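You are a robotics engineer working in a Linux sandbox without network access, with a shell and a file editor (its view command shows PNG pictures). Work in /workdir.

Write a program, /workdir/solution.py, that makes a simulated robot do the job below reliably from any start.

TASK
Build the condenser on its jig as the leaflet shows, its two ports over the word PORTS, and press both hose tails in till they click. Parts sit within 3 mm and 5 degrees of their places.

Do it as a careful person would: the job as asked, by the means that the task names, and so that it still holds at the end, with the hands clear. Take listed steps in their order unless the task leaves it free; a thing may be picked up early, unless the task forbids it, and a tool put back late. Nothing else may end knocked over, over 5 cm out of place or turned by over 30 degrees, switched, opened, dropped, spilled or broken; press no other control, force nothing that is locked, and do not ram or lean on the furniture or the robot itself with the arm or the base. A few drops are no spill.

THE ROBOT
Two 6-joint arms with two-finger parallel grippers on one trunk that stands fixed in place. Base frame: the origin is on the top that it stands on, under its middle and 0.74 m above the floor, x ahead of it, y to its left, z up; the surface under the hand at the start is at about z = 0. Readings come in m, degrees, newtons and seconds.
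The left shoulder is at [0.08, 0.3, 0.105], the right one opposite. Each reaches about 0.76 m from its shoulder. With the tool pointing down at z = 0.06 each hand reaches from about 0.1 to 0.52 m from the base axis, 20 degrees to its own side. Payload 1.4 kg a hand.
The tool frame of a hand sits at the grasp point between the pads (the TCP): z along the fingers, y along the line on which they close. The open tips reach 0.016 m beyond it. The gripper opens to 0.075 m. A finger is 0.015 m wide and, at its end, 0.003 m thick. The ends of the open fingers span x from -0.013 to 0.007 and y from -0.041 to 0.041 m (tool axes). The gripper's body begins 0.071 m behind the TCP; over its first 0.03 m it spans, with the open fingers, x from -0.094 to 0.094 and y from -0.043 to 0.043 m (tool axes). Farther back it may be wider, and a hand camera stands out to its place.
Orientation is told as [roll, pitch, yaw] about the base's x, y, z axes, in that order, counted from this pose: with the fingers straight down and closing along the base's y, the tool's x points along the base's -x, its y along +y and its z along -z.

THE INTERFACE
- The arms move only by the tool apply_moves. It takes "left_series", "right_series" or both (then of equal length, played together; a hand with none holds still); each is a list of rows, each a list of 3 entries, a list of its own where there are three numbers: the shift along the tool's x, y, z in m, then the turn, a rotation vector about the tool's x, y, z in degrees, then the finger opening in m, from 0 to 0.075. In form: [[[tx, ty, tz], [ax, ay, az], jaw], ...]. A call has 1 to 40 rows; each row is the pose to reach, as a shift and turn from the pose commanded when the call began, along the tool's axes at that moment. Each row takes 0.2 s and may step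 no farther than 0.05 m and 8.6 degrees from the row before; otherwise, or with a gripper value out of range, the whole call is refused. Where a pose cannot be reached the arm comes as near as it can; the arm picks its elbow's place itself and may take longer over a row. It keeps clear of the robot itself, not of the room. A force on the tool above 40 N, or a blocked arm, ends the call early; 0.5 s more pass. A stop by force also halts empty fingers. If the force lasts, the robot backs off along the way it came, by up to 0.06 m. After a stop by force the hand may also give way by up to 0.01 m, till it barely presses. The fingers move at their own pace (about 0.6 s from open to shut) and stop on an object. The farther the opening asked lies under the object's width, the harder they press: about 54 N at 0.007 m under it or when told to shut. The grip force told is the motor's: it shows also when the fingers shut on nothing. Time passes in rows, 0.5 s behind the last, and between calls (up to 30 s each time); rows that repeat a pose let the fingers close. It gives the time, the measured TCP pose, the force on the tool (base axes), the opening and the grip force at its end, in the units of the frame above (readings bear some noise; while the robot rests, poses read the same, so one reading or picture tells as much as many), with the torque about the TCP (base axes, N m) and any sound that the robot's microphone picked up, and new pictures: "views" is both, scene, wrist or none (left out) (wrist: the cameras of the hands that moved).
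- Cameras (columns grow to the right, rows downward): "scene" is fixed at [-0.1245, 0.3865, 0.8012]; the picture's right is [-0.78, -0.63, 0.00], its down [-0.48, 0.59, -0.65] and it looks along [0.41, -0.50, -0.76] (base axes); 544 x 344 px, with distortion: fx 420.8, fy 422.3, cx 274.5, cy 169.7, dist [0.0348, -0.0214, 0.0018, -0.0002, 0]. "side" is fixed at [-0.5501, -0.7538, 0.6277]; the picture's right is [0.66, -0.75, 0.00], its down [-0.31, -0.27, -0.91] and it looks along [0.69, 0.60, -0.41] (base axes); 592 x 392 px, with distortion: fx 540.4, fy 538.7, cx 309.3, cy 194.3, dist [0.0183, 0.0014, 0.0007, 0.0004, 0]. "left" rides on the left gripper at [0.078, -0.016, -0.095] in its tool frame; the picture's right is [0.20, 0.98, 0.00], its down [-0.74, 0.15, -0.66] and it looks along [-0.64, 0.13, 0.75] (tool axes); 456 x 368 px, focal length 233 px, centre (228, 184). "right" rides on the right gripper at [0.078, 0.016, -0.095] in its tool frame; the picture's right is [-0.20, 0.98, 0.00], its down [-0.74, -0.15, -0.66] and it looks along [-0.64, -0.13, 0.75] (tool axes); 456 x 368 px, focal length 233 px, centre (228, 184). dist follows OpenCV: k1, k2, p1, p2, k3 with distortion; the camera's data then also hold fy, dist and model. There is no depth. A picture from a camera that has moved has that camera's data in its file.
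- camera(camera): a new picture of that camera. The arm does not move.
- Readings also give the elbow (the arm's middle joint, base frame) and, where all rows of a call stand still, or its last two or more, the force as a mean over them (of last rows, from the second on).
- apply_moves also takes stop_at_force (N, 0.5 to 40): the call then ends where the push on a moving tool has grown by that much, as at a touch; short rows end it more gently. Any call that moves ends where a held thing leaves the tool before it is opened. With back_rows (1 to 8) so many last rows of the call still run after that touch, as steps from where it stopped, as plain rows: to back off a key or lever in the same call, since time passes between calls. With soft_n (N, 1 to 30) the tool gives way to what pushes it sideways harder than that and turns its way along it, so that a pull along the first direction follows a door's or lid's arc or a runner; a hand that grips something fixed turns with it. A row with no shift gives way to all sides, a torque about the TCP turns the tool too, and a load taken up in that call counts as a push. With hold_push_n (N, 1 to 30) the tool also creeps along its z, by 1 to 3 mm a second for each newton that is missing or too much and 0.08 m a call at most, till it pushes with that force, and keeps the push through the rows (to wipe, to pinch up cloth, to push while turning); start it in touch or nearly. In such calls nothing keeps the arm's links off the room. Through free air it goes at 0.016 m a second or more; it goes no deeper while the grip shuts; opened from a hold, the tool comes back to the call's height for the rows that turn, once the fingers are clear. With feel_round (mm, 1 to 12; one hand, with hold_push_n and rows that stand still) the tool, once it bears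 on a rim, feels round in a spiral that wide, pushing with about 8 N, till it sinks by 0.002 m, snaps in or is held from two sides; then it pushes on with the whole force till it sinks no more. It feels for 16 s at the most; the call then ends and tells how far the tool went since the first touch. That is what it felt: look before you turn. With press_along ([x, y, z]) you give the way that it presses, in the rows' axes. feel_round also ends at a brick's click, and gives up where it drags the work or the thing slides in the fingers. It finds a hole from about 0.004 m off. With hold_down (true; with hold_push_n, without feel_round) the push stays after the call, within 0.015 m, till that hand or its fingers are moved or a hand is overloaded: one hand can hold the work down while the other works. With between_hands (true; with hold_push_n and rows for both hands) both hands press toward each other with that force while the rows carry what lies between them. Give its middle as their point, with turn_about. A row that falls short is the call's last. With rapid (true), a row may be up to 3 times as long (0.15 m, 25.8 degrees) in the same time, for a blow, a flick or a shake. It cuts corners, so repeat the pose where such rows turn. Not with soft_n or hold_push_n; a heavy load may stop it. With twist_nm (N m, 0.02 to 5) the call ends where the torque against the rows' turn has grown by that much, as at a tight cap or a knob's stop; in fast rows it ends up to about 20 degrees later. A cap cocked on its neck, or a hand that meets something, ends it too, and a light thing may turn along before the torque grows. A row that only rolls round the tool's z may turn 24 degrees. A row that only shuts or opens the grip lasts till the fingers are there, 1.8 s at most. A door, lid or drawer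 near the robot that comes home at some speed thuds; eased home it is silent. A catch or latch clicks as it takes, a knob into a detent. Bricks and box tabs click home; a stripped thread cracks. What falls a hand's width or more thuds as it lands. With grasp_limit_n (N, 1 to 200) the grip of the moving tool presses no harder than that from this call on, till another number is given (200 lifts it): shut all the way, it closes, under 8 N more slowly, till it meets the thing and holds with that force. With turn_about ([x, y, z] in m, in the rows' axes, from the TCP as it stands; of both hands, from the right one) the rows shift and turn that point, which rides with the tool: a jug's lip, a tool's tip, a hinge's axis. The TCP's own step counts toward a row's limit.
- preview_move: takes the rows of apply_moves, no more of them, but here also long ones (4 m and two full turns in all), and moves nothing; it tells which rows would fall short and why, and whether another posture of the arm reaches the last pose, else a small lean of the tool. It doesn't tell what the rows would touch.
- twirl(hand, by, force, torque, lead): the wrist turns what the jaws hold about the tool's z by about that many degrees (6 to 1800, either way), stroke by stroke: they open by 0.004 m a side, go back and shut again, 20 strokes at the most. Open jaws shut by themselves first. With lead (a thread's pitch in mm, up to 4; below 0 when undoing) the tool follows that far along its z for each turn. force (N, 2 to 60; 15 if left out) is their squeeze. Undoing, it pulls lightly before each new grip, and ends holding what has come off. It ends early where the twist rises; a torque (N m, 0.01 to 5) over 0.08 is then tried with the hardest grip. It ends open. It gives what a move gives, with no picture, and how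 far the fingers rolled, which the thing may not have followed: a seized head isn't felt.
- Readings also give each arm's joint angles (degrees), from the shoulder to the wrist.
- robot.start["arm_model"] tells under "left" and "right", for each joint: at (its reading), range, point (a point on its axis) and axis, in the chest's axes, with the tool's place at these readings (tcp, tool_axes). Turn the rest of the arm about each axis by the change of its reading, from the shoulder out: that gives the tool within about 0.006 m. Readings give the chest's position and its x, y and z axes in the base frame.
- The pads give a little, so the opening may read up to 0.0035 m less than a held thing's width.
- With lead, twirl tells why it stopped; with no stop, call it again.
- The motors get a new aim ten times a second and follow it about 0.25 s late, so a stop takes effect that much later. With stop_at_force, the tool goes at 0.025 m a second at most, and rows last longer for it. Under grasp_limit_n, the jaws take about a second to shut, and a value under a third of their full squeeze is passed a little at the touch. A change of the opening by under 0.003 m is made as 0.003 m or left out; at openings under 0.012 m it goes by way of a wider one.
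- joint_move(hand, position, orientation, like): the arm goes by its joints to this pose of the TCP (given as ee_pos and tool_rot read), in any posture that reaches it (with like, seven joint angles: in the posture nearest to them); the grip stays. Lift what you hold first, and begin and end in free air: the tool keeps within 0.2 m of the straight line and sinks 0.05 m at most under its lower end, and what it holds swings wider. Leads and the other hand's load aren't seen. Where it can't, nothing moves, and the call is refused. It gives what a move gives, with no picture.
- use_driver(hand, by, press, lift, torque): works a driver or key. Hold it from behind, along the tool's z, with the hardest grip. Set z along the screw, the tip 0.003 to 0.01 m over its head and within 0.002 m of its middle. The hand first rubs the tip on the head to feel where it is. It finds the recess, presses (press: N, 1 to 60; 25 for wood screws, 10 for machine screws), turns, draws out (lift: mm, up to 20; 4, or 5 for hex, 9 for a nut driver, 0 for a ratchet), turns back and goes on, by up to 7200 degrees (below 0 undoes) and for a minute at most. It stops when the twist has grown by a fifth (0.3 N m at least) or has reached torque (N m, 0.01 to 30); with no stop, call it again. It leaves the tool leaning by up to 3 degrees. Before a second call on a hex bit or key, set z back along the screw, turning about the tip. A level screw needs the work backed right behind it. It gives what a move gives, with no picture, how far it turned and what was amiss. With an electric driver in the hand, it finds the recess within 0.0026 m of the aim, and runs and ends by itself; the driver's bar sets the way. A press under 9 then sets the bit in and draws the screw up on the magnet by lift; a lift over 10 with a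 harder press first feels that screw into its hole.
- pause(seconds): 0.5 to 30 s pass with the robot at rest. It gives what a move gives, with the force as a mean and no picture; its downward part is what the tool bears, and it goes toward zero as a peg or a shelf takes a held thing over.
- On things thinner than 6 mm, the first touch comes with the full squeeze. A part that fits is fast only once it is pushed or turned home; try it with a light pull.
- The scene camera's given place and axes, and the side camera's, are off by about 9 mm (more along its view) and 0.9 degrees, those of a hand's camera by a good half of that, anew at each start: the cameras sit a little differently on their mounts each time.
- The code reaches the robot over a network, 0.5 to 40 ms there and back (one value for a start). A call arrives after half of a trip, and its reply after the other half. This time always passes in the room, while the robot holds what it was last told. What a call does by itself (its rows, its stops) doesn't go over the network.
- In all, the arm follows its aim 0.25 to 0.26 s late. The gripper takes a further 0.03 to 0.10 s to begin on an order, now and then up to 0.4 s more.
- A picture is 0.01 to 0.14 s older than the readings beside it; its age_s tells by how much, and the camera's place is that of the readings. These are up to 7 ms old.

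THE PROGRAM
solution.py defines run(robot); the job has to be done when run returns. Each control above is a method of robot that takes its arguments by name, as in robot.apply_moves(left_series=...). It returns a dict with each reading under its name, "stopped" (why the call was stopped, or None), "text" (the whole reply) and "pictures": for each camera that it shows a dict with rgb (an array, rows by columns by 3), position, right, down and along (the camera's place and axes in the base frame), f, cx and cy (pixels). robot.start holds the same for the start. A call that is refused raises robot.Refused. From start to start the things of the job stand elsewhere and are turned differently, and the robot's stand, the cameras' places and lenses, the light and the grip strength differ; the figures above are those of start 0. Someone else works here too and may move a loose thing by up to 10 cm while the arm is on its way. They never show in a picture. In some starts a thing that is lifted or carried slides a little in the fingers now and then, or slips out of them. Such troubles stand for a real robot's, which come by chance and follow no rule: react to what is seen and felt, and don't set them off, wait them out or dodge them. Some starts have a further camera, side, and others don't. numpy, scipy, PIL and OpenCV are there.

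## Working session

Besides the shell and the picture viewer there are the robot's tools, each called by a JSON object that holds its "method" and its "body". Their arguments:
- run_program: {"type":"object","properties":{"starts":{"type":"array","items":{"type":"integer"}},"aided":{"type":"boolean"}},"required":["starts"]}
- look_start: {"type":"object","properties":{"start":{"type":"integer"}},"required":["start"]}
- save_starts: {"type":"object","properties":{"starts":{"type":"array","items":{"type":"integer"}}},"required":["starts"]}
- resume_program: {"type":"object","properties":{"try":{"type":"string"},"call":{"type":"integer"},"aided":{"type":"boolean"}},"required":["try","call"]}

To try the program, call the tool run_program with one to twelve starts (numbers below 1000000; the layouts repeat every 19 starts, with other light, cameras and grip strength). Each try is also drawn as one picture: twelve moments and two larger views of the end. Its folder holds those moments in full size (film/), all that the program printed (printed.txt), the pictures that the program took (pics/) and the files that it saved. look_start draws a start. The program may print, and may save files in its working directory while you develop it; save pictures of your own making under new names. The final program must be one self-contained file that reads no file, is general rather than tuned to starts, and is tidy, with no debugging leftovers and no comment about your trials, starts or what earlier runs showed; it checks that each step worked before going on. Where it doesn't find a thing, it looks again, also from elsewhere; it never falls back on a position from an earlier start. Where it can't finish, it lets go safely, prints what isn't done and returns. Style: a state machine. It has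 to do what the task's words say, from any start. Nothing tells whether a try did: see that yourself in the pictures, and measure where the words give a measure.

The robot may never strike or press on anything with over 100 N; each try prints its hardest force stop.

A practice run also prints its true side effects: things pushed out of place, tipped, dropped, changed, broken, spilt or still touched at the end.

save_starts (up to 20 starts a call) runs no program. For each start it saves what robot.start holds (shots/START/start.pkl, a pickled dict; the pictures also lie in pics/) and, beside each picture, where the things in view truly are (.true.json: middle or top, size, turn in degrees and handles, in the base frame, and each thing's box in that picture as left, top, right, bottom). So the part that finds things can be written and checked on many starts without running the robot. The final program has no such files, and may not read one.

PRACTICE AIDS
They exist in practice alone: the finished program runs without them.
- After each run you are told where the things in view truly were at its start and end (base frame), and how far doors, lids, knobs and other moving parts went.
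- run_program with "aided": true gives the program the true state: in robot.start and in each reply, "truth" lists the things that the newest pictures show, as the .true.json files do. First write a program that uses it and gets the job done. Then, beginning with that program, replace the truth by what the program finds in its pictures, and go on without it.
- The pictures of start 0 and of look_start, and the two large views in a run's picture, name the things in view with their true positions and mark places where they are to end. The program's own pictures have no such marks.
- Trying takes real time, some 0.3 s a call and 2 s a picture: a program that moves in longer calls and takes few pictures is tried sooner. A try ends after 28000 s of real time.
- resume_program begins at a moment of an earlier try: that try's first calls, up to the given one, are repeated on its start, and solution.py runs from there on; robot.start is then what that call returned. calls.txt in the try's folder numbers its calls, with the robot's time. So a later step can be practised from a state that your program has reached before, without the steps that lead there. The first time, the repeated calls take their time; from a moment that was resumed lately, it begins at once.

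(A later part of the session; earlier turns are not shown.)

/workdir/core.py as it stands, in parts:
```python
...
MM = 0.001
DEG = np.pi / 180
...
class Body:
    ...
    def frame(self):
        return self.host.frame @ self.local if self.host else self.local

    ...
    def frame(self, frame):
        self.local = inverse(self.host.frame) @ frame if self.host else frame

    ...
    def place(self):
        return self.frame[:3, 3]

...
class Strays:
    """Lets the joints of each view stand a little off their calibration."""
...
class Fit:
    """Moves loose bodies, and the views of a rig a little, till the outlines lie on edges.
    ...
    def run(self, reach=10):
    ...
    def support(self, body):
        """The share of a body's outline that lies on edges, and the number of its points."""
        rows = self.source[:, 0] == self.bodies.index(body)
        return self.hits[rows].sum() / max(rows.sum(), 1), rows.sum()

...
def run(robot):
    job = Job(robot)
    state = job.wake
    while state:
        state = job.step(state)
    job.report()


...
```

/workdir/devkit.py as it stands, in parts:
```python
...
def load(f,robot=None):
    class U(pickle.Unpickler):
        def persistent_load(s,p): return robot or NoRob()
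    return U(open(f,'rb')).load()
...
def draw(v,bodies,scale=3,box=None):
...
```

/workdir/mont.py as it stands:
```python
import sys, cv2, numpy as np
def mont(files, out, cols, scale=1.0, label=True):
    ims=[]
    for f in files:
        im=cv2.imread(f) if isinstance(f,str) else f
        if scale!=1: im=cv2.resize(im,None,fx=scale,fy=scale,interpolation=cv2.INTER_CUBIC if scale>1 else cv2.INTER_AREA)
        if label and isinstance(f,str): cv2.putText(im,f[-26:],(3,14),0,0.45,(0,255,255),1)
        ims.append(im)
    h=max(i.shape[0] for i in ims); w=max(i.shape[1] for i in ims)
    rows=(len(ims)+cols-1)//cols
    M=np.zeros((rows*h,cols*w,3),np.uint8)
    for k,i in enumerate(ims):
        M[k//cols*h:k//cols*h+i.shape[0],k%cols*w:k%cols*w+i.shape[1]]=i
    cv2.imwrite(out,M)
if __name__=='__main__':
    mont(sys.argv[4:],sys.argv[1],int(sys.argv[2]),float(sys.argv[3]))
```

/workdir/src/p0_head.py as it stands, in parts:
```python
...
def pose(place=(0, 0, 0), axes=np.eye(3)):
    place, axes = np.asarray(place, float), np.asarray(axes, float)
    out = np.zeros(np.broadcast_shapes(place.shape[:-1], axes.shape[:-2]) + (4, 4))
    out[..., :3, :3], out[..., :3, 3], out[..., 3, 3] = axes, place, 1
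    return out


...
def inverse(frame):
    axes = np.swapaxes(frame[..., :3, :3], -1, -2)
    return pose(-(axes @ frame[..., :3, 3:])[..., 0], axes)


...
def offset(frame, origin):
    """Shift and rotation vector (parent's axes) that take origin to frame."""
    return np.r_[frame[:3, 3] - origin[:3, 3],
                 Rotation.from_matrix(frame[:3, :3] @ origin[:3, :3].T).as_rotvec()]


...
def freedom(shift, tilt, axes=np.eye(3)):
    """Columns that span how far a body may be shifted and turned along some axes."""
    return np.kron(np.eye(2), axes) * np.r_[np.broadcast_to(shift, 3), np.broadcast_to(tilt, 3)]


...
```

View /workdir/v/a.png

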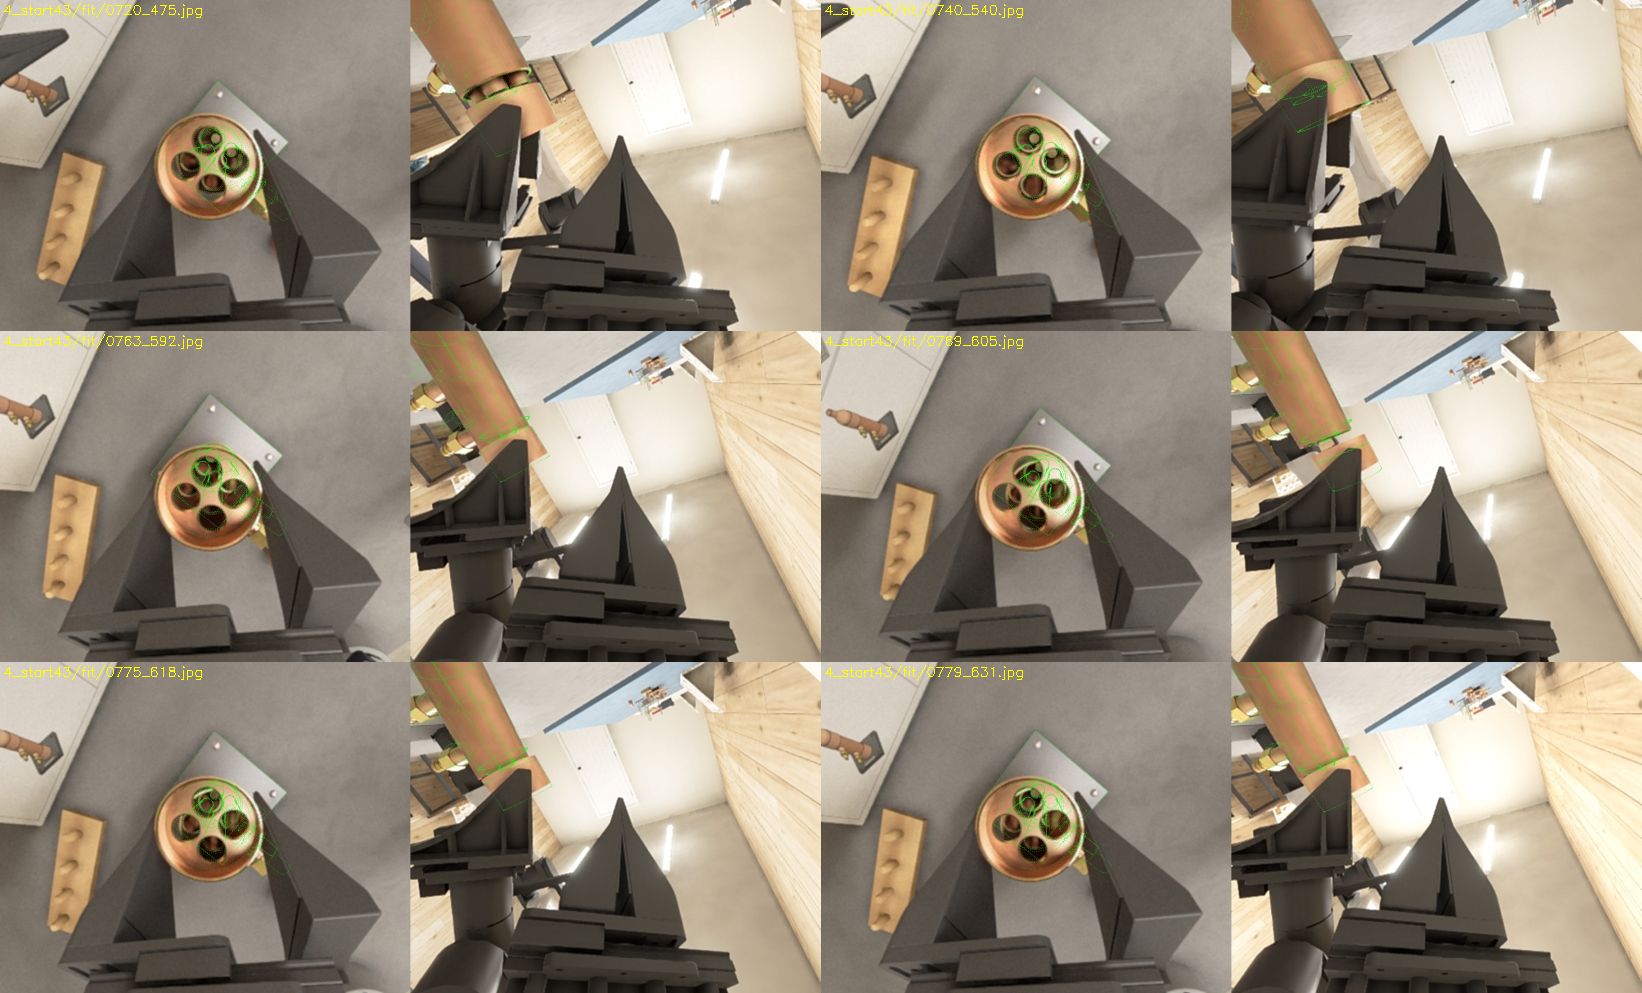

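```bash
cd /workdir && cat src/p6*.py src/p7*.py
```

```text
# --------------------------------------------------------- fitting outlines

def sampled(image, pixels):
    return cv2.remap(image, pixels.astype(np.float32), None, cv2.INTER_LINEAR, borderMode=cv2.BORDER_REPLICATE)


def warmth(colours):
    return np.clip((colours[..., 1] - 0.03) / 0.07, 0, 1)


def copper(colours):
    return np.clip((colours[..., 2] - 0.008) / 0.012, 0, 1)


def brass(colours):
    return np.clip((-colours[..., 2] - 0.012) / 0.015, 0, 1)


def metal_of(kind):
    """What tells how surely colours are those of a kind of part."""
    return copper if kind in COPPER else brass


def tinge(body, views, scene):
    """The share of a part that has its metal's colour, where the views would else show another."""
    found, points, metal = [np.full(4, 0.7)], body.skin(), metal_of(body.kind)
    others = [other for other in scene if other is not body]
    alike = np.array([False] + [other.kind in SLOPES and metal_of(other.kind) is metal for other in others])
    for view in views:
        eye, (pixels, depth) = view.eye[:3, 3], view.project(points)
        rays = unit(points - eye)
        hits = np.array([view.robot_hit(rays)] + [other.hit(eye, rays) for other in others])
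        shown = view.within(pixels, depth) & (body.hit(eye, rays) < hits.min(0)) & ~alike[hits.argmin(0)]
        found.append(metal(sampled(view.colours, pixels[None]))[0, shown])
    return np.concatenate(found).mean()


def visible_outline(view, body, scene):
    """Points of a body's outline that a view can show, their pixels and normals,
    and on which side of each the colour should be warmer."""
    eye = view.eye[:3, 3]
    points, tangents = body.outline(eye, 2.5 * np.linalg.norm(body.place - eye) / view.focal)
    pixels, depth = view.project(points)
    along = view.project(points + 0.1 * MM * tangents)[0] - pixels
    keep = view.within(pixels, depth, 3) & (np.linalg.norm(along, axis=1) > 0.03 * MM * view.focal / np.abs(depth))
    points, pixels, normals = points[keep], pixels[keep], unit(along[keep]) @ [[0, 1], [-1, 0]]
    if len(points) == 0:
        return points, pixels, normals, np.zeros(0)
    rays = view.rays(pixels + np.array([0, -1.5, 1.5])[:, None, None] * normals).reshape(-1, 3)
    others = [other for other in scene if other is not body]
    hits = np.array([thing.hit(eye, rays) for thing in [body] + others] + [view.robot_hit(rays)])
    hits = hits.reshape(len(hits), 3, -1)
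    distance = np.linalg.norm(points - eye, axis=1)
    keep = (hits[0, 0] > distance - 1.2 * MM) & (hits[1:, 0].min(0) > distance - 0.5 * MM)
    keep &= hits[1:, 1:].min((0, 1)) > np.minimum(hits[0, 1:].min(0), distance) - 4 * MM
    keep &= points[:, 2] > -1 * MM
    warm = np.array([thing.kind in COLOURED for thing in [body] + others] + [False])
    warm = (warm[hits.argmin(0)] & np.isfinite(hits.min(0))).astype(float)
    return points[keep], pixels[keep], normals[keep], (warm[2] - warm[1])[keep]


def edges_near(view, pixels, normals, warmer, reach):
    """The clearest edges along each normal: how far off (pixels), and how clear (0 to 1)."""
    steps = np.arange(-reach - 1, reach + 1.1, 0.5)
    slopes = sampled(view.slopes, pixels[:, None] + steps[:, None] * normals[:, None])
    across = slopes[..., :2] * normals[:, None, :1] + slopes[..., 2:] * normals[:, None, 1:]
    power = np.sum(across ** 2, -1)
    size = np.sqrt(power)
    clear = power / (power + 0.035 ** 2) * (power / (np.sum(slopes ** 2, -1) + 1e-9)) ** 2
    agrees = np.clip(0.55 + across[..., 1] * warmer[:, None] / 0.08, 0.25, 1)
    clear *= np.where(warmer[:, None] != 0, agrees, 0.7)
    before, here, after = size[:, :-2], size[:, 1:-1], size[:, 2:]
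    clear = clear[:, 1:-1] * ((here >= before) & (here > after))
    offsets = steps[1:-1] + 0.25 * np.clip((after - before) / np.maximum(2 * here - before - after, 1e-9), -1, 1)
    best = np.argsort(-clear, axis=1)[:, :5]
    return np.take_along_axis(offsets, best, 1), np.take_along_axis(clear, best, 1)


class Fit:
    """Moves loose bodies, and the views of a rig a little, till the outlines lie on edges.

    loose maps bodies to their freedom; marks are bodies that are known and steady
    the views; scene is all that may hide something; a body in riders moves with
    the hand of the view that it maps to."""

    def __init__(self, rig, loose, marks=(), scene=(), riders=None):
        self.rig, self.views, self.loose, self.riders = rig, rig.views, loose, riders or {}
        self.bodies = list(loose) + list(marks)
        self.scene = self.bodies + [body for body in scene if body not in self.bodies]
        self.first = 6 * len(loose)      # of the rig's unknowns
        self.moved = np.zeros(self.first + rig.twists().shape[2])

    def sight(self, reach):
        """Finds the edges near all outlines, and how each unknown moves the outlines."""
        found, cameras = [], self.rig.twists()
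        for v, view in enumerate(self.views):
            for b, body in enumerate(self.bodies):
                points, pixels, normals, warmer = visible_outline(view, body, self.scene)
                if len(points) < 4:
                    continue
                sight = points - view.eye[:3, 3]
                depth = sight @ view.eye[:3, 2]
                slant = np.sum(normals * (pixels - view.centre), 1) / view.focal
                push = np.c_[normals, -slant] @ view.eye[:3, :3].T * (view.focal / depth)[:, None]
                by_twist = np.c_[push, np.cross(points - body.place, push)]
                twists = np.zeros((6, len(self.moved)))
                twists[:, self.first:] -= about(cameras[v], body.place - view.eye[:3, 3])
                mover = body.host or body
                if mover in self.loose:
                    first = 6 * self.bodies.index(mover)
                    twists[:, first:first + 6] = about(self.loose[mover], body.place - mover.place)
                if body in self.riders:
                    rider = self.riders[body]
                    twists[:, self.first:] += about(cameras[self.views.index(rider)], body.place - rider.eye[:3, 3])
                found.append((by_twist @ twists, *edges_near(view, pixels, normals, warmer, reach),
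                              np.tile([b, v], (len(points), 1))))
        found.append((np.zeros((0, len(self.moved))), np.zeros((0, 5)), np.zeros((0, 5)), np.zeros((0, 2), int)))
        self.slope, self.offsets, self.clear, self.source = map(np.concatenate, zip(*found))
        self.step = np.zeros(len(self.moved))

    def likeness(self, shifts, blur):
        misses = self.offsets - shifts[..., None]
        return misses, self.clear * np.exp(-0.5 * (misses / blur) ** 2)

    def search(self, unknowns, reach, blur=1.2):
        """Tries many values of some unknowns and keeps the best."""
        rows = np.flatnonzero(np.abs(self.slope[:, unknowns]).max(1, initial=0) > 0.2)
        rows = rows[::len(rows) // 500 + 1]
        if len(rows) == 0:
            return
        grid = np.arange(-reach - 2, reach + 2.1, 0.5)
        misses = self.offsets[rows, None] - grid[:, None]
        table = (self.clear[rows, None] * np.exp(-0.5 * (misses / blur) ** 2)).max(2)
        table[:, [0, -1]] = 0
        chance = np.random.default_rng(0)
        best = self.step[None, unknowns]
        base = self.slope[rows] @ self.step - self.slope[rows][:, unknowns] @ best[0]
        for spread in (1.2, 0.4, 0.2, 0.1):
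            tries = np.r_[best, best[chance.integers(len(best), size=1200)]
                          + spread * chance.normal(size=(1200, best.shape[1]))]
            index = np.clip((base + tries @ self.slope[rows][:, unknowns].T - grid[0]) * 2 + 0.5, 0, len(grid) - 1)
            score = table[np.arange(len(rows)), index.astype(int)].sum(1)
            score -= 0.004 * len(rows) * np.sum((self.moved[unknowns] + tries) ** 2, 1)
            best = tries[np.argsort(-score)[:20]]
        self.step[unknowns] = best[0]

    def refine(self, blurs):
        for blur in blurs:
            misses, like = self.likeness(self.slope @ self.step, blur)
            share = like / (like.sum(1, keepdims=True) + 0.15)
            weight = 0.3 / max(blur, 0.5) ** 2
            stiffness = weight * (self.slope.T * share.sum(1)) @ self.slope + np.eye(len(self.step))
            pull = weight * (share * misses).sum(1) @ self.slope - self.moved - self.step
            self.step += np.linalg.solve(stiffness, pull)
        self.hits = self.likeness(self.slope @ self.step, 0.7)[1].max(1)
        for (body, twists), step in zip(self.loose.items(), self.step.reshape(-1, 6)):
            body.frame = nudged(body.frame, twists @ step)
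        grips = {body: inverse(view.tool) @ body.frame for body, view in self.riders.items()}
        self.rig.move(self.step[self.first:])
        for body, grip in grips.items():
            body.frame = self.riders[body].tool @ grip
        self.moved += self.step

    def run(self, reach=10):
        self.sight(reach)
        for b in range(len(self.loose)):
            self.search(np.arange(6 * b, 6 * b + 6), reach)
        self.refine([1.5, 1.2, 1, 1, 0.8, 0.8])
        self.sight(3)
        self.refine([1, 0.8, 0.7, 0.6, 0.5, 0.5, 0.5])
        return self

    def support(self, body):
        """The share of a body's outline that lies on edges, and the number of its points."""
        rows = self.source[:, 0] == self.bodies.index(body)
        return self.hits[rows].sum() / max(rows.sum(), 1), rows.sum()

    def score(self, body):
        """A body's support, which counts for less where little of it is seen."""
        share, count = self.support(body)
        return share * count / (count + 30)

    def rating(self, body):
        """A body's score; that of a part counts for less where its colour is missing."""
        tinged = tinge(body, self.views, self.scene) if body.kind in SLOPES else 1
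        return self.score(body) * min(tinged / 0.55, 1) ** 3


def steady(views, marks, scene):
    """Corrects each view by the known bodies that it shows."""
    for view in views:
        fit = Fit(Strays([view], 1.5), {}, marks, scene)
        fit.sight(8)
        fit.search(np.arange(6), 8)
        fit.refine([1.5, 1, 0.8])


def in_fingers(tool, body, shift, tilt):
    """The freedom of a held body: it may slide and swing between the pads, and turn about its axis."""
    across, axis = tool[:3, 1], body.frame[:3, 2]
    turns = np.c_[across, axis, np.cross(across, axis)] * [tilt, tilt, tilt / 4]
    return about(block_diag(tool[:3, :3] * [shift, 0.7 * MM, shift], turns), body.place - tool[:3, 3])


def find_in_fingers(views, load, scene):
    """Looks for a hand's load, also where it may have slid or swung to.  The first view is that hand's.

    Returns how well the load fits, and the load in the tool frame."""
    tool = views[0].tool
    down = unit(tool[2, 1] * tool[:3, 1] - EZ)

    def tried(slide=0, swing=0, turned=0):
        frame = tool @ spin(swing * DEG, EY) @ load.frame @ spin(turned * DEG)
        held = load.at(shifted(frame, slide * MM * down))
        fit = Fit(Steady(views), {held: in_fingers(tool, held, 3 * MM, 2 * DEG)}, scene=scene).run(14)
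        doubt = 0.1 if swing else 0.04 * any((slide, turned))
        return fit.score(held) - doubt, held.at(inverse(tool) @ held.frame)

    found = [tried(slide) for slide in range(-7, 36, 7)]
    found += [tried(turned=angle) for angle in SPINS.get(load.kind, ()) if angle]
    if best_of(found)[0] < 0.3:
        found += [tried(slide, swing) for slide in range(0, 31, 10) for swing in range(-84, 85, 7) if swing]
    return best_of(found)


def best_of(entries):
    return max(entries, key=lambda entry: entry[0])


# ---------------------------------------------------------- finding things

CELL = 4 * MM
LEVELS = mm(9, 24, 44, 60, 90, 120)
ALL_LEVELS = np.arange(CELL / 2, 0.2, CELL)
KIT = {"leaflet": 1, "board": 1, "jacket": 1, "cone": 1, "collar": 2, "tail": 2, "jig": 1, "tube": 4}
RESTS = {"tail": LYING}
TURNS = {"collar": [0, 30, 60], "tail": [0, 180]}      # that the colour alone cannot tell apart
FOUND, SURE = 0.22, 0.33      # scores of a fit


class Map:
    """How well the views agree that the room over the table has a tint, and how bright the table is.

    What the known bodies cover in a view does not count."""

    def __init__(self, views, tint=warmth, levels=LEVELS, known=()):
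        self.xs, self.ys = np.arange(-0.04, 0.72, CELL), np.arange(-0.64, 0.56, CELL)
        self.levels, self.tinted = levels, []
        masks = [view.covered(known) for view in views]
        for level in levels:
            points = np.dstack(np.meshgrid(self.xs, self.ys, level, indexing="ij"))
            colours, shown = [], []
            for view, mask in zip(views, masks):
                pixels, depth = view.project(points)
                colours.append(sampled(view.colours, pixels))
                shown.append(view.within(pixels, depth) & (sampled(mask, pixels) == 0))
            colours, shown = np.array(colours), np.array(shown)
            self.tinted.append(((tint(colours) * shown).sum(0) / (shown.sum(0) + 0.3)) ** 2)
            if level == levels[0]:
                self.light = [(np.clip(colours[..., 0], -0.4, 0.6) * shown).sum(0) / (shown.sum(0) + 0.3)]

    def peaks(self, layers, stencil, size, yaws):
        """Frames where a stencil (+1, 0 or -1 for points in its frame) matches, best first."""
        span = np.arange(-round(size / CELL), round(size / CELL) + 1) * CELL
        points = np.stack(np.meshgrid(span, span, self.levels[:len(layers)], indexing="ij"), -1)
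        scores = []
        for yaw in yaws:
            signs = stencil(carry(spin(-yaw), points))
            weights = (signs > 0) / np.sum(signs > 0) - (signs < 0) / np.sum(signs < 0)
            scores.append(sum(cv2.filter2D(layer, -1, weights[..., k]) for k, layer in enumerate(layers)))
        best, yaw = np.max(scores, axis=0), np.argmax(scores, axis=0)
        cells = np.argwhere((best == ndimage.maximum_filter(best, 7)) & (best > 0.15))
        return [(best[i, j], pose((self.xs[i], self.ys[j], 0)) @ spin(yaws[yaw[i, j]]))
                for i, j in sorted(cells, key=lambda cell: -best[tuple(cell)])]

    def guesses(self, kind, rest=np.eye(4)):
        """Likely places of a kind of thing that rests in a certain way."""
        body = part(kind, rest)
        size = np.linalg.norm(body.skin()[:, :2], axis=1).max() + 20 * MM

        def solid(points):
            gap = body.gap(points)
            return (gap < -1 * MM) * 1.0 - ((gap > 6 * MM) & (gap < 20 * MM))

        def label(points):
            gap = Body("label", [LABEL]).gap(points * (1, 1, 0) + LABEL.ball[0][2] * EZ)
            return (gap < 0) * 1.0 - ((gap > 3 * MM) & (np.abs(points[..., :2]).max(-1) < 0.06))

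        def foot(points):
            gap = body.gap(points)
            return ((gap < -2 * MM) * 1.0 - ((gap > 4 * MM) & (gap < 20 * MM))) * (points[..., 0] < -0.07)

        if kind == "jig":
            return self.peaks(self.light, label, size, np.arange(0, 360, 10) * DEG)
        if kind == "leaflet":
            return self.peaks(self.light, foot, size, np.arange(-30, 31, 3) * DEG)
        round_ = kind in ("tube", "collar", "cone") and abs(rest[2, 2]) > 0.9
        return self.peaks(self.tinted, solid, size, np.arange(0, 1 if round_ else 360, 10) * DEG)

    def fillings(self, kind):
        """Poses, turned any way, in which a part best fills the largest tinted heaps."""
        body, tinted, chance = part(kind), np.dstack(self.tinted), np.random.default_rng(0)
        corner = np.array([self.xs[0], self.ys[0], self.levels[0]])
        centre, radius = ball_round(body.skin())
        points = chance.uniform(-1, 1, (30000, 3)) * (radius + 10 * MM)
        gap = body.gap(centre + points)
        inside, around = points[np.abs(gap + 3 * MM) < 2 * MM][:150], points[np.abs(gap - 7 * MM) < 3 * MM][:150]

        def filled(frames, points):
            cells = (carry(frames, points) - corner) / CELL
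            return ndimage.map_coordinates(tinted, np.moveaxis(cells, -1, 0), order=0).mean(-1)

        heaps = ndimage.gaussian_filter(tinted, 2) - ndimage.gaussian_filter(tinted, 8)
        cells = np.argwhere((heaps == ndimage.maximum_filter(heaps, 13)) & (heaps > 0.1))
        found = []
        for cell in sorted(cells, key=lambda cell: -heaps[tuple(cell)])[:12]:
            best = pose(corner + CELL * cell)[None]
            for spread in (1, 0.4, 0.25, 0.15, 0.1, 0.06, 0.04, 0.02):
                steps = spread * chance.normal(size=(1500, 6)) * np.repeat([radius / 2, 2], 3)
                tries = np.r_[best, nudged(best[chance.integers(len(best), size=len(steps))], steps)]
                scores = filled(tries, inside) - filled(tries, around)
                best = tries[np.argsort(-scores)[:30]]
            found.append((scores.max(), best[0] @ pose(-centre)))
        return [frame for score, frame in sorted(found, key=lambda entry: -entry[0])[:3] if score > 0.15]


def overlap(a, b):
    def within(body, other):
        centres = carry(body.frame, np.array([solid.ball[0] for solid in body.solids]))
        return other.gap(np.r_[body.skin(), centres]).min() < -4 * MM
    return within(a, b) or within(b, a)


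def pinpoint(body, views, scene):
    """Slides a body about till it fits the views; tells how well it does."""
    size = ball_round(body.skin())[1]
    shift = max(6 * MM, size / 20)
    for _ in range(1 + (size > 0.2) * 2):
        fit = Fit(Steady(views), {body: freedom([shift, shift, 2 * MM], [0, 0, min(8 * DEG, 0.01 / size)])},
                  scene=scene).run(12)
    return fit.rating(body)


def find_standing(kind, count, chart, views, scene):
    """Where things of a kind may stand in the usual way: each place with how well it fits."""
    found, rest = [], RESTS.get(kind, np.eye(4))
    guesses = [(score, frame) for score, frame in chart.guesses(kind, rest)
               if not any(overlap(part(kind, frame @ rest), other) for other in scene)]
    for score, frame in guesses[:count + 2]:
        if score > 0.5 * guesses[min(count, len(guesses)) - 1][0]:
            for angle in TURNS.get(kind, [0]):
                body = part(kind, frame @ spin(angle * DEG) @ rest)
                found.append((pinpoint(body, views, scene), body))
                body.frame[2, 3] = rest[2, 3]
    note("standing", kind, sorted([round(score, 2) for score, _ in found])[::-1])
    return found


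def find_fallen(kind, views, scene):
    """Where a part may lie or lean in any way: each place with how well it fits."""
    middle, metal = pose(MODELS[kind][0].ball[0] * EZ), metal_of(kind)
    turns = {"collar": spin(np.array(SPINS["collar"]) * DEG), "jacket": spin(np.arange(0, 360, 15) * DEG),
             "tail": [end @ spin(roll * DEG) for end in (np.eye(4), pose(mm(0, 0, 10)) @ spin(np.pi, EX))
                      for roll in (0, 30)]}
    alike = [thing for thing in scene if thing.kind in COLOURED and metal_of(thing.kind) is metal]

    def fitted(frame, shift, tilt, reach):
        body = part(kind, frame)
        loose = about(freedom(shift, tilt), body.place - (frame @ middle)[:3, 3])
        fit = Fit(Steady(views), {body: loose}, scene=scene).run(reach)
        share, count = fit.support(body)
        return (share - FOUND) * count, fit, body

    found = []
    for frame in Map(views, metal, ALL_LEVELS, alike).fillings(kind):
        frame = fitted(frame, 3 * MM, 5 * DEG, 12)[2].frame
        frame = best_of(fitted(frame @ middle @ turned @ inverse(middle), 2 * MM, 4 * DEG, 8)
                        for turned in turns.get(kind, [np.eye(4)]))[2].frame
        _, fit, body = fitted(frame, 2 * MM, 3 * DEG, 6)
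        found.append((fit.rating(body), body))
        rest_on_table(body)
    note("fallen", kind, [(round(score, 2), body.place / MM, body.frame[:3, 2], body.frame[2, 0]) for score, body in found])
    return found


def find_in_seat(seat, like, highest, views, scene):
    """A seat's part, turned like a frame, at the height at which it fits best; and how well it does."""
    found = []
    for height in np.arange(0, highest + 6 * MM, 6 * MM):
        body = part(seat.kind, seat.nearest(like, height))
        fit = Fit(Steady(views), {body: freedom(2 * MM, 1 * DEG)}, scene=scene).run(10)
        in_line = np.hypot(*(inverse(seat.frame) @ body.frame)[:2, 3]) < 4 * MM
        found.append((fit.rating(body) * in_line - 0.04 * (height > 0), body))
    note("  in seat", [(round(score, 2), round(seat.height(body.frame) / MM)) for score, body in found[:8]])
    return best_of(found)


class Inventory:
    """The things of the kit that some views show, beside those that are known.

    What does not stand in the usual way is looked for in any pose, and in the seat that is next."""

    def __init__(self, views, known, fixtures, seat):
        self.known, self.found = known, []
        chart, doubtful = Map(views), []
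        for kind in KIT:
            if self.lacks(kind):
                places = find_standing(kind, self.lacks(kind), chart, views, fixtures + self.things)
                self.accept(places, SURE if kind in SLOPES else FOUND)
                doubtful += places
            if kind == "board" and not self.lacks(kind):
                self.add_pegs(self.found[-1], views)
        if seat and self.lacks(seat.kind):
            score, body = find_in_seat(seat, seat.frame, seat.entry, views, self.things)
            doubtful.append((score + 0.03, body))
        while True:
            places = [place for kind in SLOPES if self.lacks(kind)
                      for place in find_fallen(kind, views, fixtures + self.things)]
            if not self.accept(doubtful + places, FOUND, most=1):
                break

    @property
    def things(self):
        return self.known + self.found

    def lacks(self, kind):
        return KIT[kind] - sum(thing.kind == kind for thing in self.things)

    def accept(self, places, least, most=4):
        """Takes the best places that score enough and leave room for each other; tells whether there was one."""
        before = len(self.found)
        for score, body in sorted(places, key=lambda entry: -entry[0]):
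            if score > least and self.lacks(body.kind) and len(self.found) < before + most:
                if not any(overlap(body, other) for other in self.found):
                    self.found.append(body)
        return len(self.found) > before

    def add_pegs(self, board, views):
        """Adds a board's pegs, and the tubes that stand on them."""
        frames = [board.frame @ pose((x, 0, 16 * MM)) for x in PEGS]
        tubes = [part("tube", frame) for frame in frames]
        places = [(pinpoint(tube.at(tube.frame), views, self.things + tubes[:k] + tubes[k + 1:]), tube)
                  for k, tube in enumerate(tubes)]
        note("pegs", [round(score, 2) for score, _ in places])
        self.accept(places, FOUND + 0.05)
        self.found += [part("peg", frame) for frame in frames]
```

```bash
cd /workdir && cat > t62.py <<'E'
from devkit import *
# free fit of jacket + lower collar in a saved 2-view fit
for f in sys.argv[1:]:
    fit,a=load(f)
    B=fit.scene
    jac=[b for b in B if b.kind=='jacket'][0]; jig=[b for b in B if b.kind=='jig'][0]
    col=min([b for b in fit.bodies if b.kind=='collar'],key=lambda b:b.place[2])
    plan=jig.frame@pose((0,0,.029))
    jac.frame=plan.copy()
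    tails=[b for b in fit.bodies if b.host]
    c0=col.frame.copy()
    for k in range(3):
        F=Fit(Strays(fit.views),{jac:freedom(2*MM,2*DEG),col:freedom(1.5*MM,2*DEG)},[jig]+tails,B).run(14)
    o=offset(inverse(plan)@jac.frame,np.eye(4))/np.repeat([MM,DEG],3)
    oc=offset(inverse(jig.frame)@col.frame,inverse(jig.frame)@c0)/np.repeat([MM,DEG],3)
    print(f[-12:],'jacket',o,np.round(F.support(jac),2),'collar',oc,np.round(F.support(col),2),'jig',np.round(F.support(jig),2))
cv2.imwrite('v/a.png',np.hstack([draw(v,[jac,col,jig]+tails,2) for v in fit.views]))
E
python3 t62.py runs/034_start43/fit/{0487_*,0562_444,0574_445,0577_447}.pkl
```

```text
0487_400.pkl jacket [-0.2  -0.49  0.48 -0.39 -0.84  0.75] [  0.44 365.  ] collar [-0.35  0.07 -0.65 -0.38 -0.51  0.  ] [ 0.55 83.  ] jig [  0.38 496.  ]
0487_401.pkl jacket [-0.19 -0.58  0.33 -0.37 -0.89  0.83] [  0.44 365.  ] collar [-0.33  0.14 -0.73 -0.04 -0.59  0.  ] [ 0.53 87.  ] jig [  0.39 496.  ]
0562_444.pkl jacket [-0.36  0.58  0.52 -0.31 -0.32 -0.18] [  0.49 301.  ] collar [-0.3   0.22 -0.75 -0.28 -1.28 -0.  ] [  0.59 117.  ] jig [  0.42 316.  ]
0574_445.pkl jacket [-0.42 -0.1   0.98 -0.53 -2.25 -0.76] [  0.49 263.  ] collar [-0.19 -0.09  0.1  -0.13 -1.57  0.  ] [  0.5 148. ] jig [  0.44 274.  ]
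0577_447.pkl jacket [-0.41 -0.11  0.84 -0.57 -1.91 -5.92] [  0.49 258.  ] collar [-0.26  0.01 -0.76  0.09 -2.07  0.  ] [  0.52 145.  ] jig [  0.45 269.  ]
```

View /workdir/v/a.png

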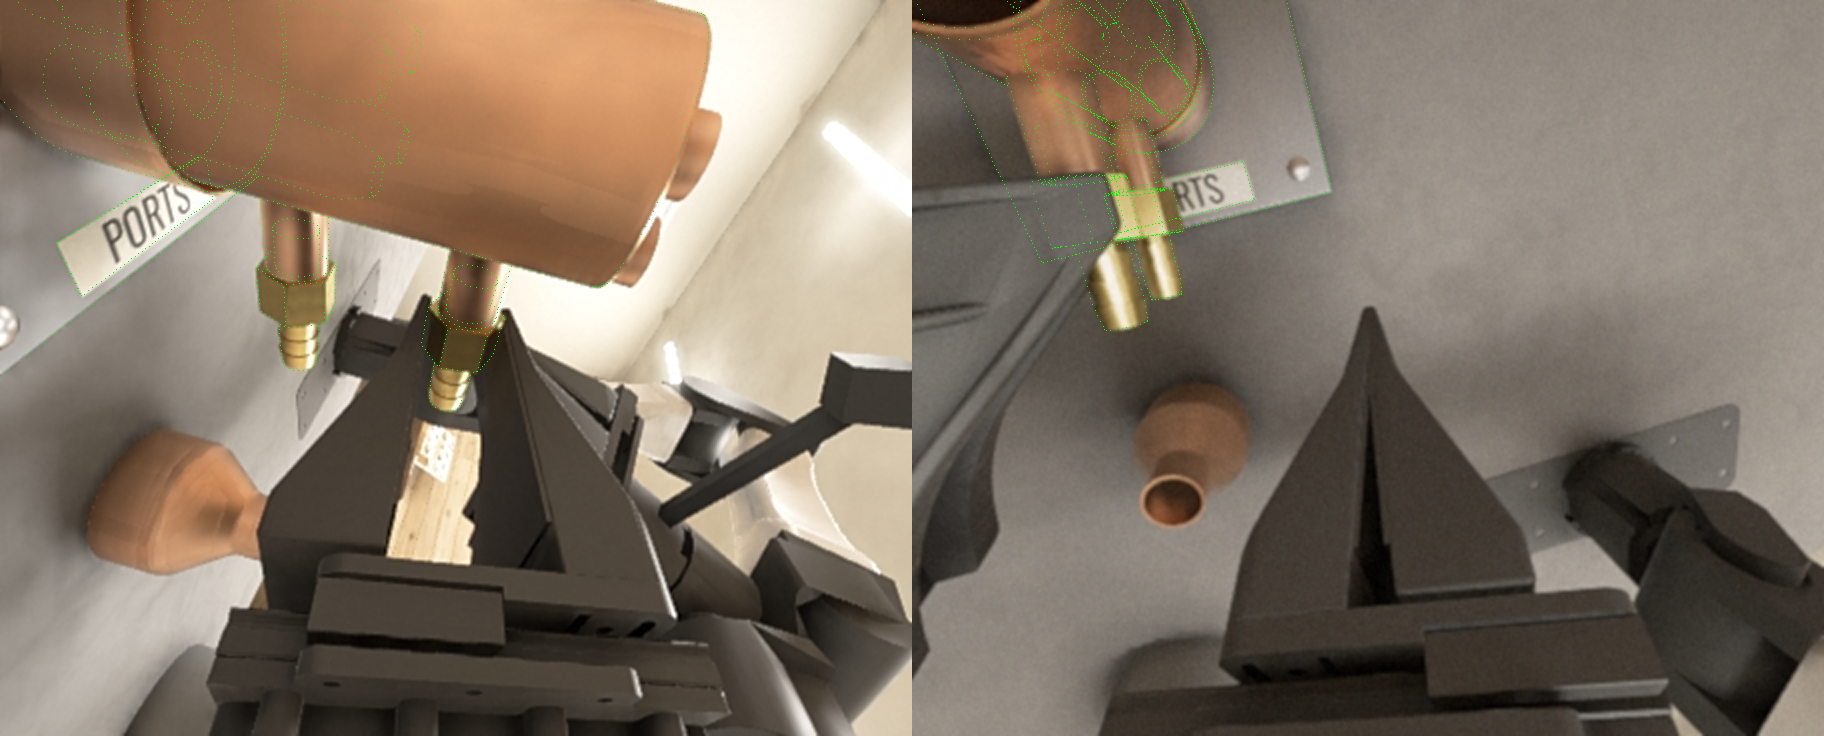

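```bash
cd /workdir && cat t56.py; ls runs/034_start43/fit/0752* runs/034_start43/fit/0748*; python3 t56.py $(ls runs/034_start43/fit/0748*.pkl | tail -1) $(ls runs/034_start43/fit/0752*.pkl | tail -1)
```

```text
from devkit import *
# zooms of fits round the first loose body's lower end
ims=[]
for f in sys.argv[1:]:
    fit,a=load(f); fit.run(*a); b=fit.bodies[0]
    probe=Body('p',[Block.box(mm(-35,35),mm(-35,35),mm(-35,35))],b.frame)
    ims.append(np.hstack([crop(v,probe,B,380,1.0) for v in fit.views for B in ([],fit.bodies)]))
cv2.imwrite('v/a.png',np.vstack(ims))
runs/034_start43/fit/0748_554.jpg
runs/034_start43/fit/0748_554.pkl
runs/034_start43/fit/0748_555.jpg
runs/034_start43/fit/0748_555.pkl
runs/034_start43/fit/0748_556.jpg
runs/034_start43/fit/0748_556.pkl
runs/034_start43/fit/0748_557.jpg
runs/034_start43/fit/0748_557.pkl
runs/034_start43/fit/0748_558.jpg
runs/034_start43/fit/0748_558.pkl
runs/034_start43/fit/0748_559.jpg
runs/034_start43/fit/0748_559.pkl
runs/034_start43/fit/0748_560.jpg
runs/034_start43/fit/0748_560.pkl
runs/034_start43/fit/0748_561.jpg
runs/034_start43/fit/0748_561.pkl
runs/034_start43/fit/0748_562.jpg
runs/034_start43/fit/0748_562.pkl
runs/034_start43/fit/0748_563.jpg
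runs/034_start43/fit/0748_563.pkl
runs/034_start43/fit/0748_564.jpg
runs/034_start43/fit/0748_564.pkl
runs/034_start43/fit/0748_565.jpg
runs/034_start43/fit/0748_565.pkl
runs/034_start43/fit/0748_566.jpg
runs/034_start43/fit/0748_566.pkl
runs/034_start43/fit/0752_567.jpg
runs/034_start43/fit/0752_567.pkl
runs/034_start43/fit/0752_568.jpg
runs/034_start43/fit/0752_568.pkl
runs/034_start43/fit/0752_569.jpg
runs/034_start43/fit/0752_569.pkl
runs/034_start43/fit/0752_570.jpg
runs/034_start43/fit/0752_570.pkl
runs/034_start43/fit/0752_571.jpg
runs/034_start43/fit/0752_571.pkl
runs/034_start43/fit/0752_572.jpg
runs/034_start43/fit/0752_572.pkl
runs/034_start43/fit/0752_573.jpg
runs/034_start43/fit/0752_573.pkl
runs/034_start43/fit/0752_574.jpg
runs/034_start43/fit/0752_574.pkl
runs/034_start43/fit/0752_575.jpg
runs/034_start43/fit/0752_575.pkl
runs/034_start43/fit/0752_576.jpg
runs/034_start43/fit/0752_576.pkl
runs/034_start43/fit/0752_577.jpg
runs/034_start43/fit/0752_577.pkl
runs/034_start43/fit/0752_578.jpg
runs/034_start43/fit/0752_578.pkl
runs/034_start43/fit/0752_579.jpg
runs/034_start43/fit/0752_579.pkl
```

View /workdir/v/a.png

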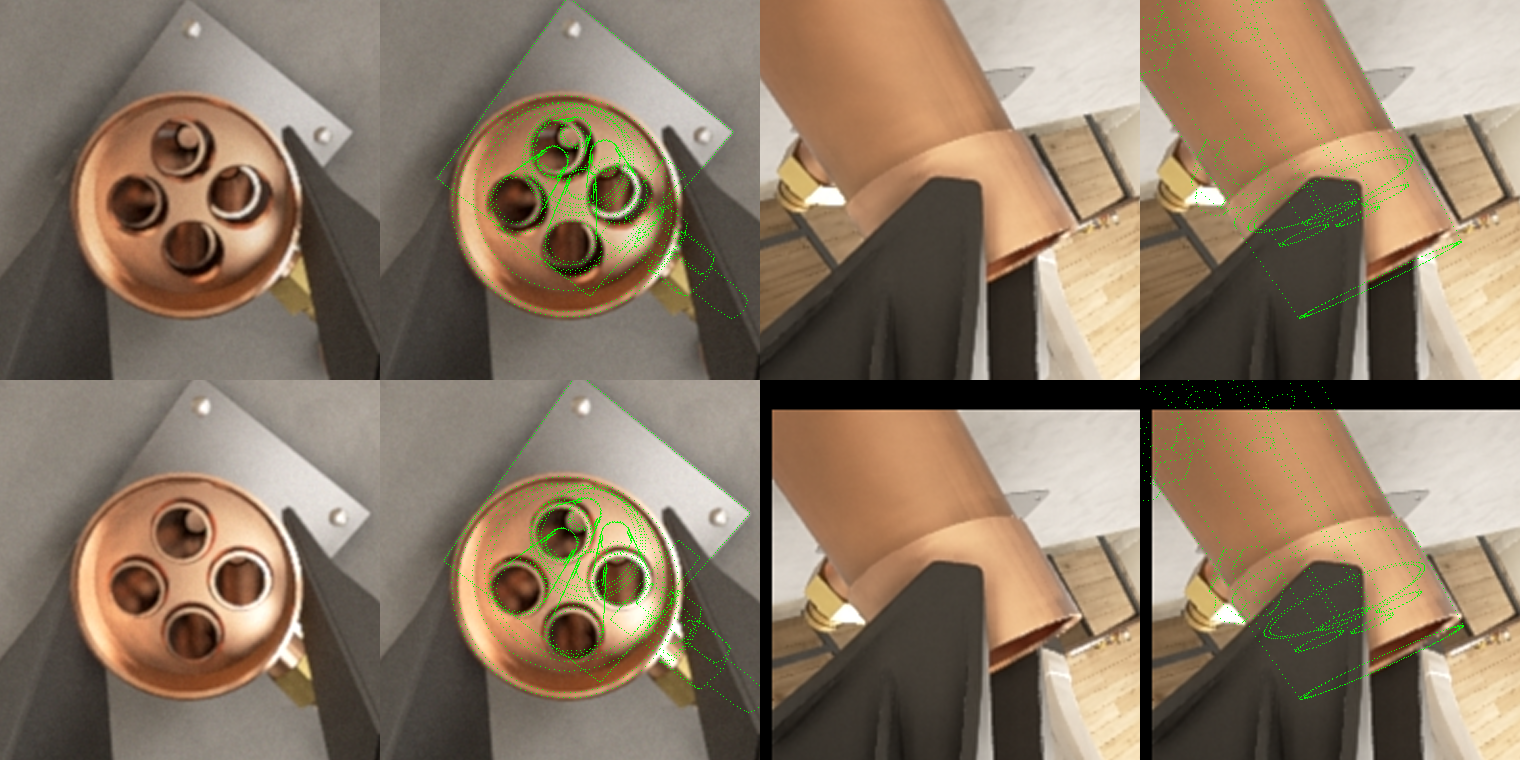

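```bash
cd /workdir && grep -n "" runs/034_start47/log.txt | cut -c1-230 | grep -v -E " route |  grip " | sed -n '/the lower hose tail [lr]/,$p' | head -75
```

```text
310:the lower hose tail right (9 -78) 2.6 True
311:> reach 350 1232
314:  seen [0.57 117] [0.77 1.35 0.24 0 -0.05 0.4]
316:  seen [0.55 141] [0.15 0.09 0.52 0.03 -0.02 0.07]
317:  seen [0.54 191] [-0.98 -0.77 1.68 0.03 0.12 -0.23]
318:> take 367 1256
319:  width 20.5
320:> bring 369 1260
322:  place 1
325:> insert 376 1279
326:  fall 0
329:  held ([0.48 167] [0.39 99]) (0.46 0.54 0.7 0.52 0.53 0.49 0.3) [-0.47 -0.15 0.54 0.83 -0.26 -0.19] [-0.21 0.1 -0.13 0.34 0.25 3.88]
330:  miss [7.4 -3.59 28.47 4.74 -0.83 0]
332:  held ([0.49 169] [0.35 95]) (0.45 0.49 0.8 0.47 0.53 0.47 0.31) [0.07 0.01 -0.05 -0.08 0.1 0.04] [-0.29 0.6 -0.43 0.83 0.23 4.77]
333:  miss [0.33 0.03 19.06 0.71 0.1 0]
335:  held ([0.46 169] [0.39 93]) (0.45 0.59 0.69 0.3 0.52 0.49 0.3) [-0.09 -0.01 0.11 0.07 -0.05 0.14] [-0.26 0.84 -0.6 1.03 0.26 3.28]
336:  miss [-0.1 1.56 14.39 -1.27 0 0]
337:  stir 4.3 0.98 -> [0.92 0.23 6.62 -0.25 -0.85 0] [-1.6 -0.2 0.2]
338:> press 388 1332
339:  stir 0 1 -> [1.46 -0.26 6.51 -0.44 -2.01 0] [-3.2 -1.5 -0.3]
340:  push 6 [-6.8 -2.2 0.1] [0.68 0.77 2.45 3.55 -2.27 0] False
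341:  push 9 [-10.5 -3.6 0.4] [0.22 0.83 1.82 3.66 -2.08 0] False
342:  push 12 [-13.2 -3.7 0.6] [0.46 1.12 0.75 4.03 -2 0] False
343:  push 15 [-17.6 -3.6 -1.7] [0.57 1.37 -0.19 4.16 -1.94 0] False
344:  push 18 [-20.9 -4.9 -1.1] [0.52 1.41 -0.6 4.26 -1.84 0] False
345:  push 21 [-24.5 -4.7 -0.5] [0.51 1.55 -1.27 4.37 -1.75 0] False
346:  push 24 [-28.2 -5.3 -0.7] [0.4 2.3 -1.73 4.57 -1.76 0] False
347:  push 27 [-29.7 -7.6 0.6] [0.59 4.82 -3.99 5.07 -1.68 0] False
348:  push 30 [-33.2 -6.3 -0.7] [0.96 6.69 -5.69 5.5 -1.51 0] False
349:  push 33 [-36.3 -8.8 0.1] [1.14 6.86 -6.21 5.61 -1.42 0] False
350:!! drive 400 stopped in row 2 (right hand): the force on the tool passed its limit at 42 N (the readings are from after the stop); the commanded pose is now the measured one time_s: 814.7 left_ee_pos: [0.2371, -0.0335, 0.1149]
351:  push 36 [-1.7 -0.1 0] [-4.99 6.75 2.57 4.45 -4.1 0] False
352:** trouble: the lower hose tail does not click
353:> recover 401 1375
355:> bring 403 1390
357:  place 1
360:> insert 408 1400
361:  fall 0
364:  held ([0.47 166] [0.4 99]) (0.45 0.5 0.61 0.73 0.49 0.54 0.33) [-0.69 -0.22 1.09 0.7 -0.25 -0.09] [-0.09 0.85 -0.53 0.85 0.58 5.75]
365:  miss [11 -4.36 29.27 3.62 -0.88 0]
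366:    settle 0 4.25
368:  held ([0.47 168] [0.35 100]) (0.44 0.6 0.54 0.61 0.59 0.51 0.27) [-0.03 0.08 -0.13 -0.19 -0.22 -0.04] [-0.24 1.16 -0.55 0.8 0.52 7.57]
369:  miss [-0.21 -2.41 18.16 1.8 0.92 0]
371:  held ([0.45 168] [0.36 99]) (0.44 0.69 0.73 0.68 0.63 0.52 0.28) [0.07 0.01 -0.09 -0.07 0.13 0.09] [-0.12 1.33 -0.55 0.93 0.51 9.73]
372:  miss [0.67 -1.97 15.26 2.31 -0.59 0]
373:  stir 4.3 0.98 -> [1.23 -0.7 7.6 -0.26 -0.99 0] [-0.8 -0.2 0.4]
374:> press 421 1458
375:  stir 0 1 -> [1.71 -0.09 6.59 0.05 -1.94 0] [-1.6 -0.7 0.2]
376:  stir 0 1 -> [1.4 -0.56 6.79 -0.05 -2.46 0] [-3.9 -3.6 1.7]
377:  push 6 [-2.6 0 -1.6] [3.23 0.82 -10.47 11.8 1.42 0] False
378:  push 9 [-7 -0.8 -2.6] [3.81 1.26 -11.23 11.98 1.59 0] False
379:  push 12 [-9.1 -1.2 -3.4] [3.96 1.43 -12.19 12.12 1.69 0] False
380:  push 15 [-11 -1 -2.6] [4.14 1.64 -12.43 12.22 1.77 0] False
381:  push 18 [-14.9 -0.6 -4.7] [3.67 2.1 -13.12 12.38 2.04 0] False
382:  push 21 [-19.1 -1.3 -2.8] [3.97 2.33 -13.65 12.47 2.12 0] False
383:  push 24 [-22.5 -1 -3.7] [3.73 2.41 -14.12 12.5 2.22 0] False
384:  push 27 [-25.2 -0.1 -4.5] [3.77 2.56 -14.59 12.58 2.1 0] False
385:  push 30 [-29.3 -0.9 -2.1] [4.07 2.81 -15.21 12.66 2.18 0] False
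386:  push 33 [-31.6 0.2 -4] [3.8 2.95 -15.67 12.75 2.07 0] False
387:  push 36 [-34.3 0.5 -3.6] [3.79 3.31 -16.19 12.84 2.15 0] False
388:** trouble: the lower hose tail does not click
389:> recover 435 1510
390:** trouble: a move was refused: row 1 steps farther than a row can; nothing moved
391:> recover 435 1510
392:** trouble: a move was refused: row 1 steps farther than a row can; nothing moved
393:> recover 435 1510
394:** trouble: a move was refused: row 1 steps farther than a row can; nothing moved
395:> recover 435 1510
396:> shed 435 1510
397:  withdraw [-0.26 -0.91 0.33] 56 25
398:> recover 438 1516
399:  withdraw [0 0 1] 56 58
400:  withdraw [-0.71 -0.71 0] 0 57.9
401:> survey 439 1518
430:> study 498 1644
```

```bash
cd /workdir && grep -n "" runs/034_start47/log.txt | cut -c1-200 | grep -v -E " route |  grip |stir" | sed -n '/the jacket [lr]/,/^310/p' | tail -22;  python3 - <<'E'
import glob,mont,os,itertools
fs=sorted(glob.glob('runs/034_start47/fit/*.jpg'))
g={}
for f in fs: g[int(os.path.basename(f)[:4])]=f
ks=[k for k in g if 345<=k<=425]
print(ks)
mont.mont([g[k] for k in (ks[0],ks[3],ks[-1])],'v/a.png',1,0.7)
E
```

```text
270:> take 311 1020
271:  width 53.3
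272:> bring 313 1023
274:  place 0.4
277:> insert 318 1059
278:  fall 0
281:  held ([0.27 337] [0.53 121]) (0.48 0.59 0.46 0.53 0.6 0.51) [-0.13 0.01 0.15 0.18 -0.08 0.36] 
282:  miss [4.42 4.86 123.63 1 -1.15 -0.41]
284:  held ([0.28 333] [0.54 128]) (0.49 0.33 0.2 0.54 0.59 0.52) [-0.04 0.05 -0.04 0.16 -0.14 0.25] 
285:  miss [-0.64 0.58 119.73 0.11 0.18 -0.46]
287:  held ([0.27 332] [0.53 129]) (0.48 0 0.18 0.58 0.61 0.51) [-0.01 0 0.06 -0.04 -0.11 -0.07] 
288:  miss [0.14 -1.25 117.49 -0.15 0.04 0.14]
299:  held ([0.26 334] [0.51 213]) (0.5 0 0 0.09 0.02 0.39) [0.36 0.04 -0.22 0.05 0.04 -0.05] 
300:  miss [-1.22 -0.34 18.19 0.07 0.06 -0.1]
303:> release 346 1220
304:  withdraw [0.71 0 0.71] 72 25
305:> verify 348 1225
306:  in seat ((0.43 0) (0.34 1))
307:  seated 0.43 [0.33 -1.29 0.08 -1.05 0.07 0.18]
308:> choose 350 1230
309:> choose 350 1230
310:the lower hose tail right (9 -78) 2.6 True
[350, 379, 384, 387, 411, 416, 420]
```

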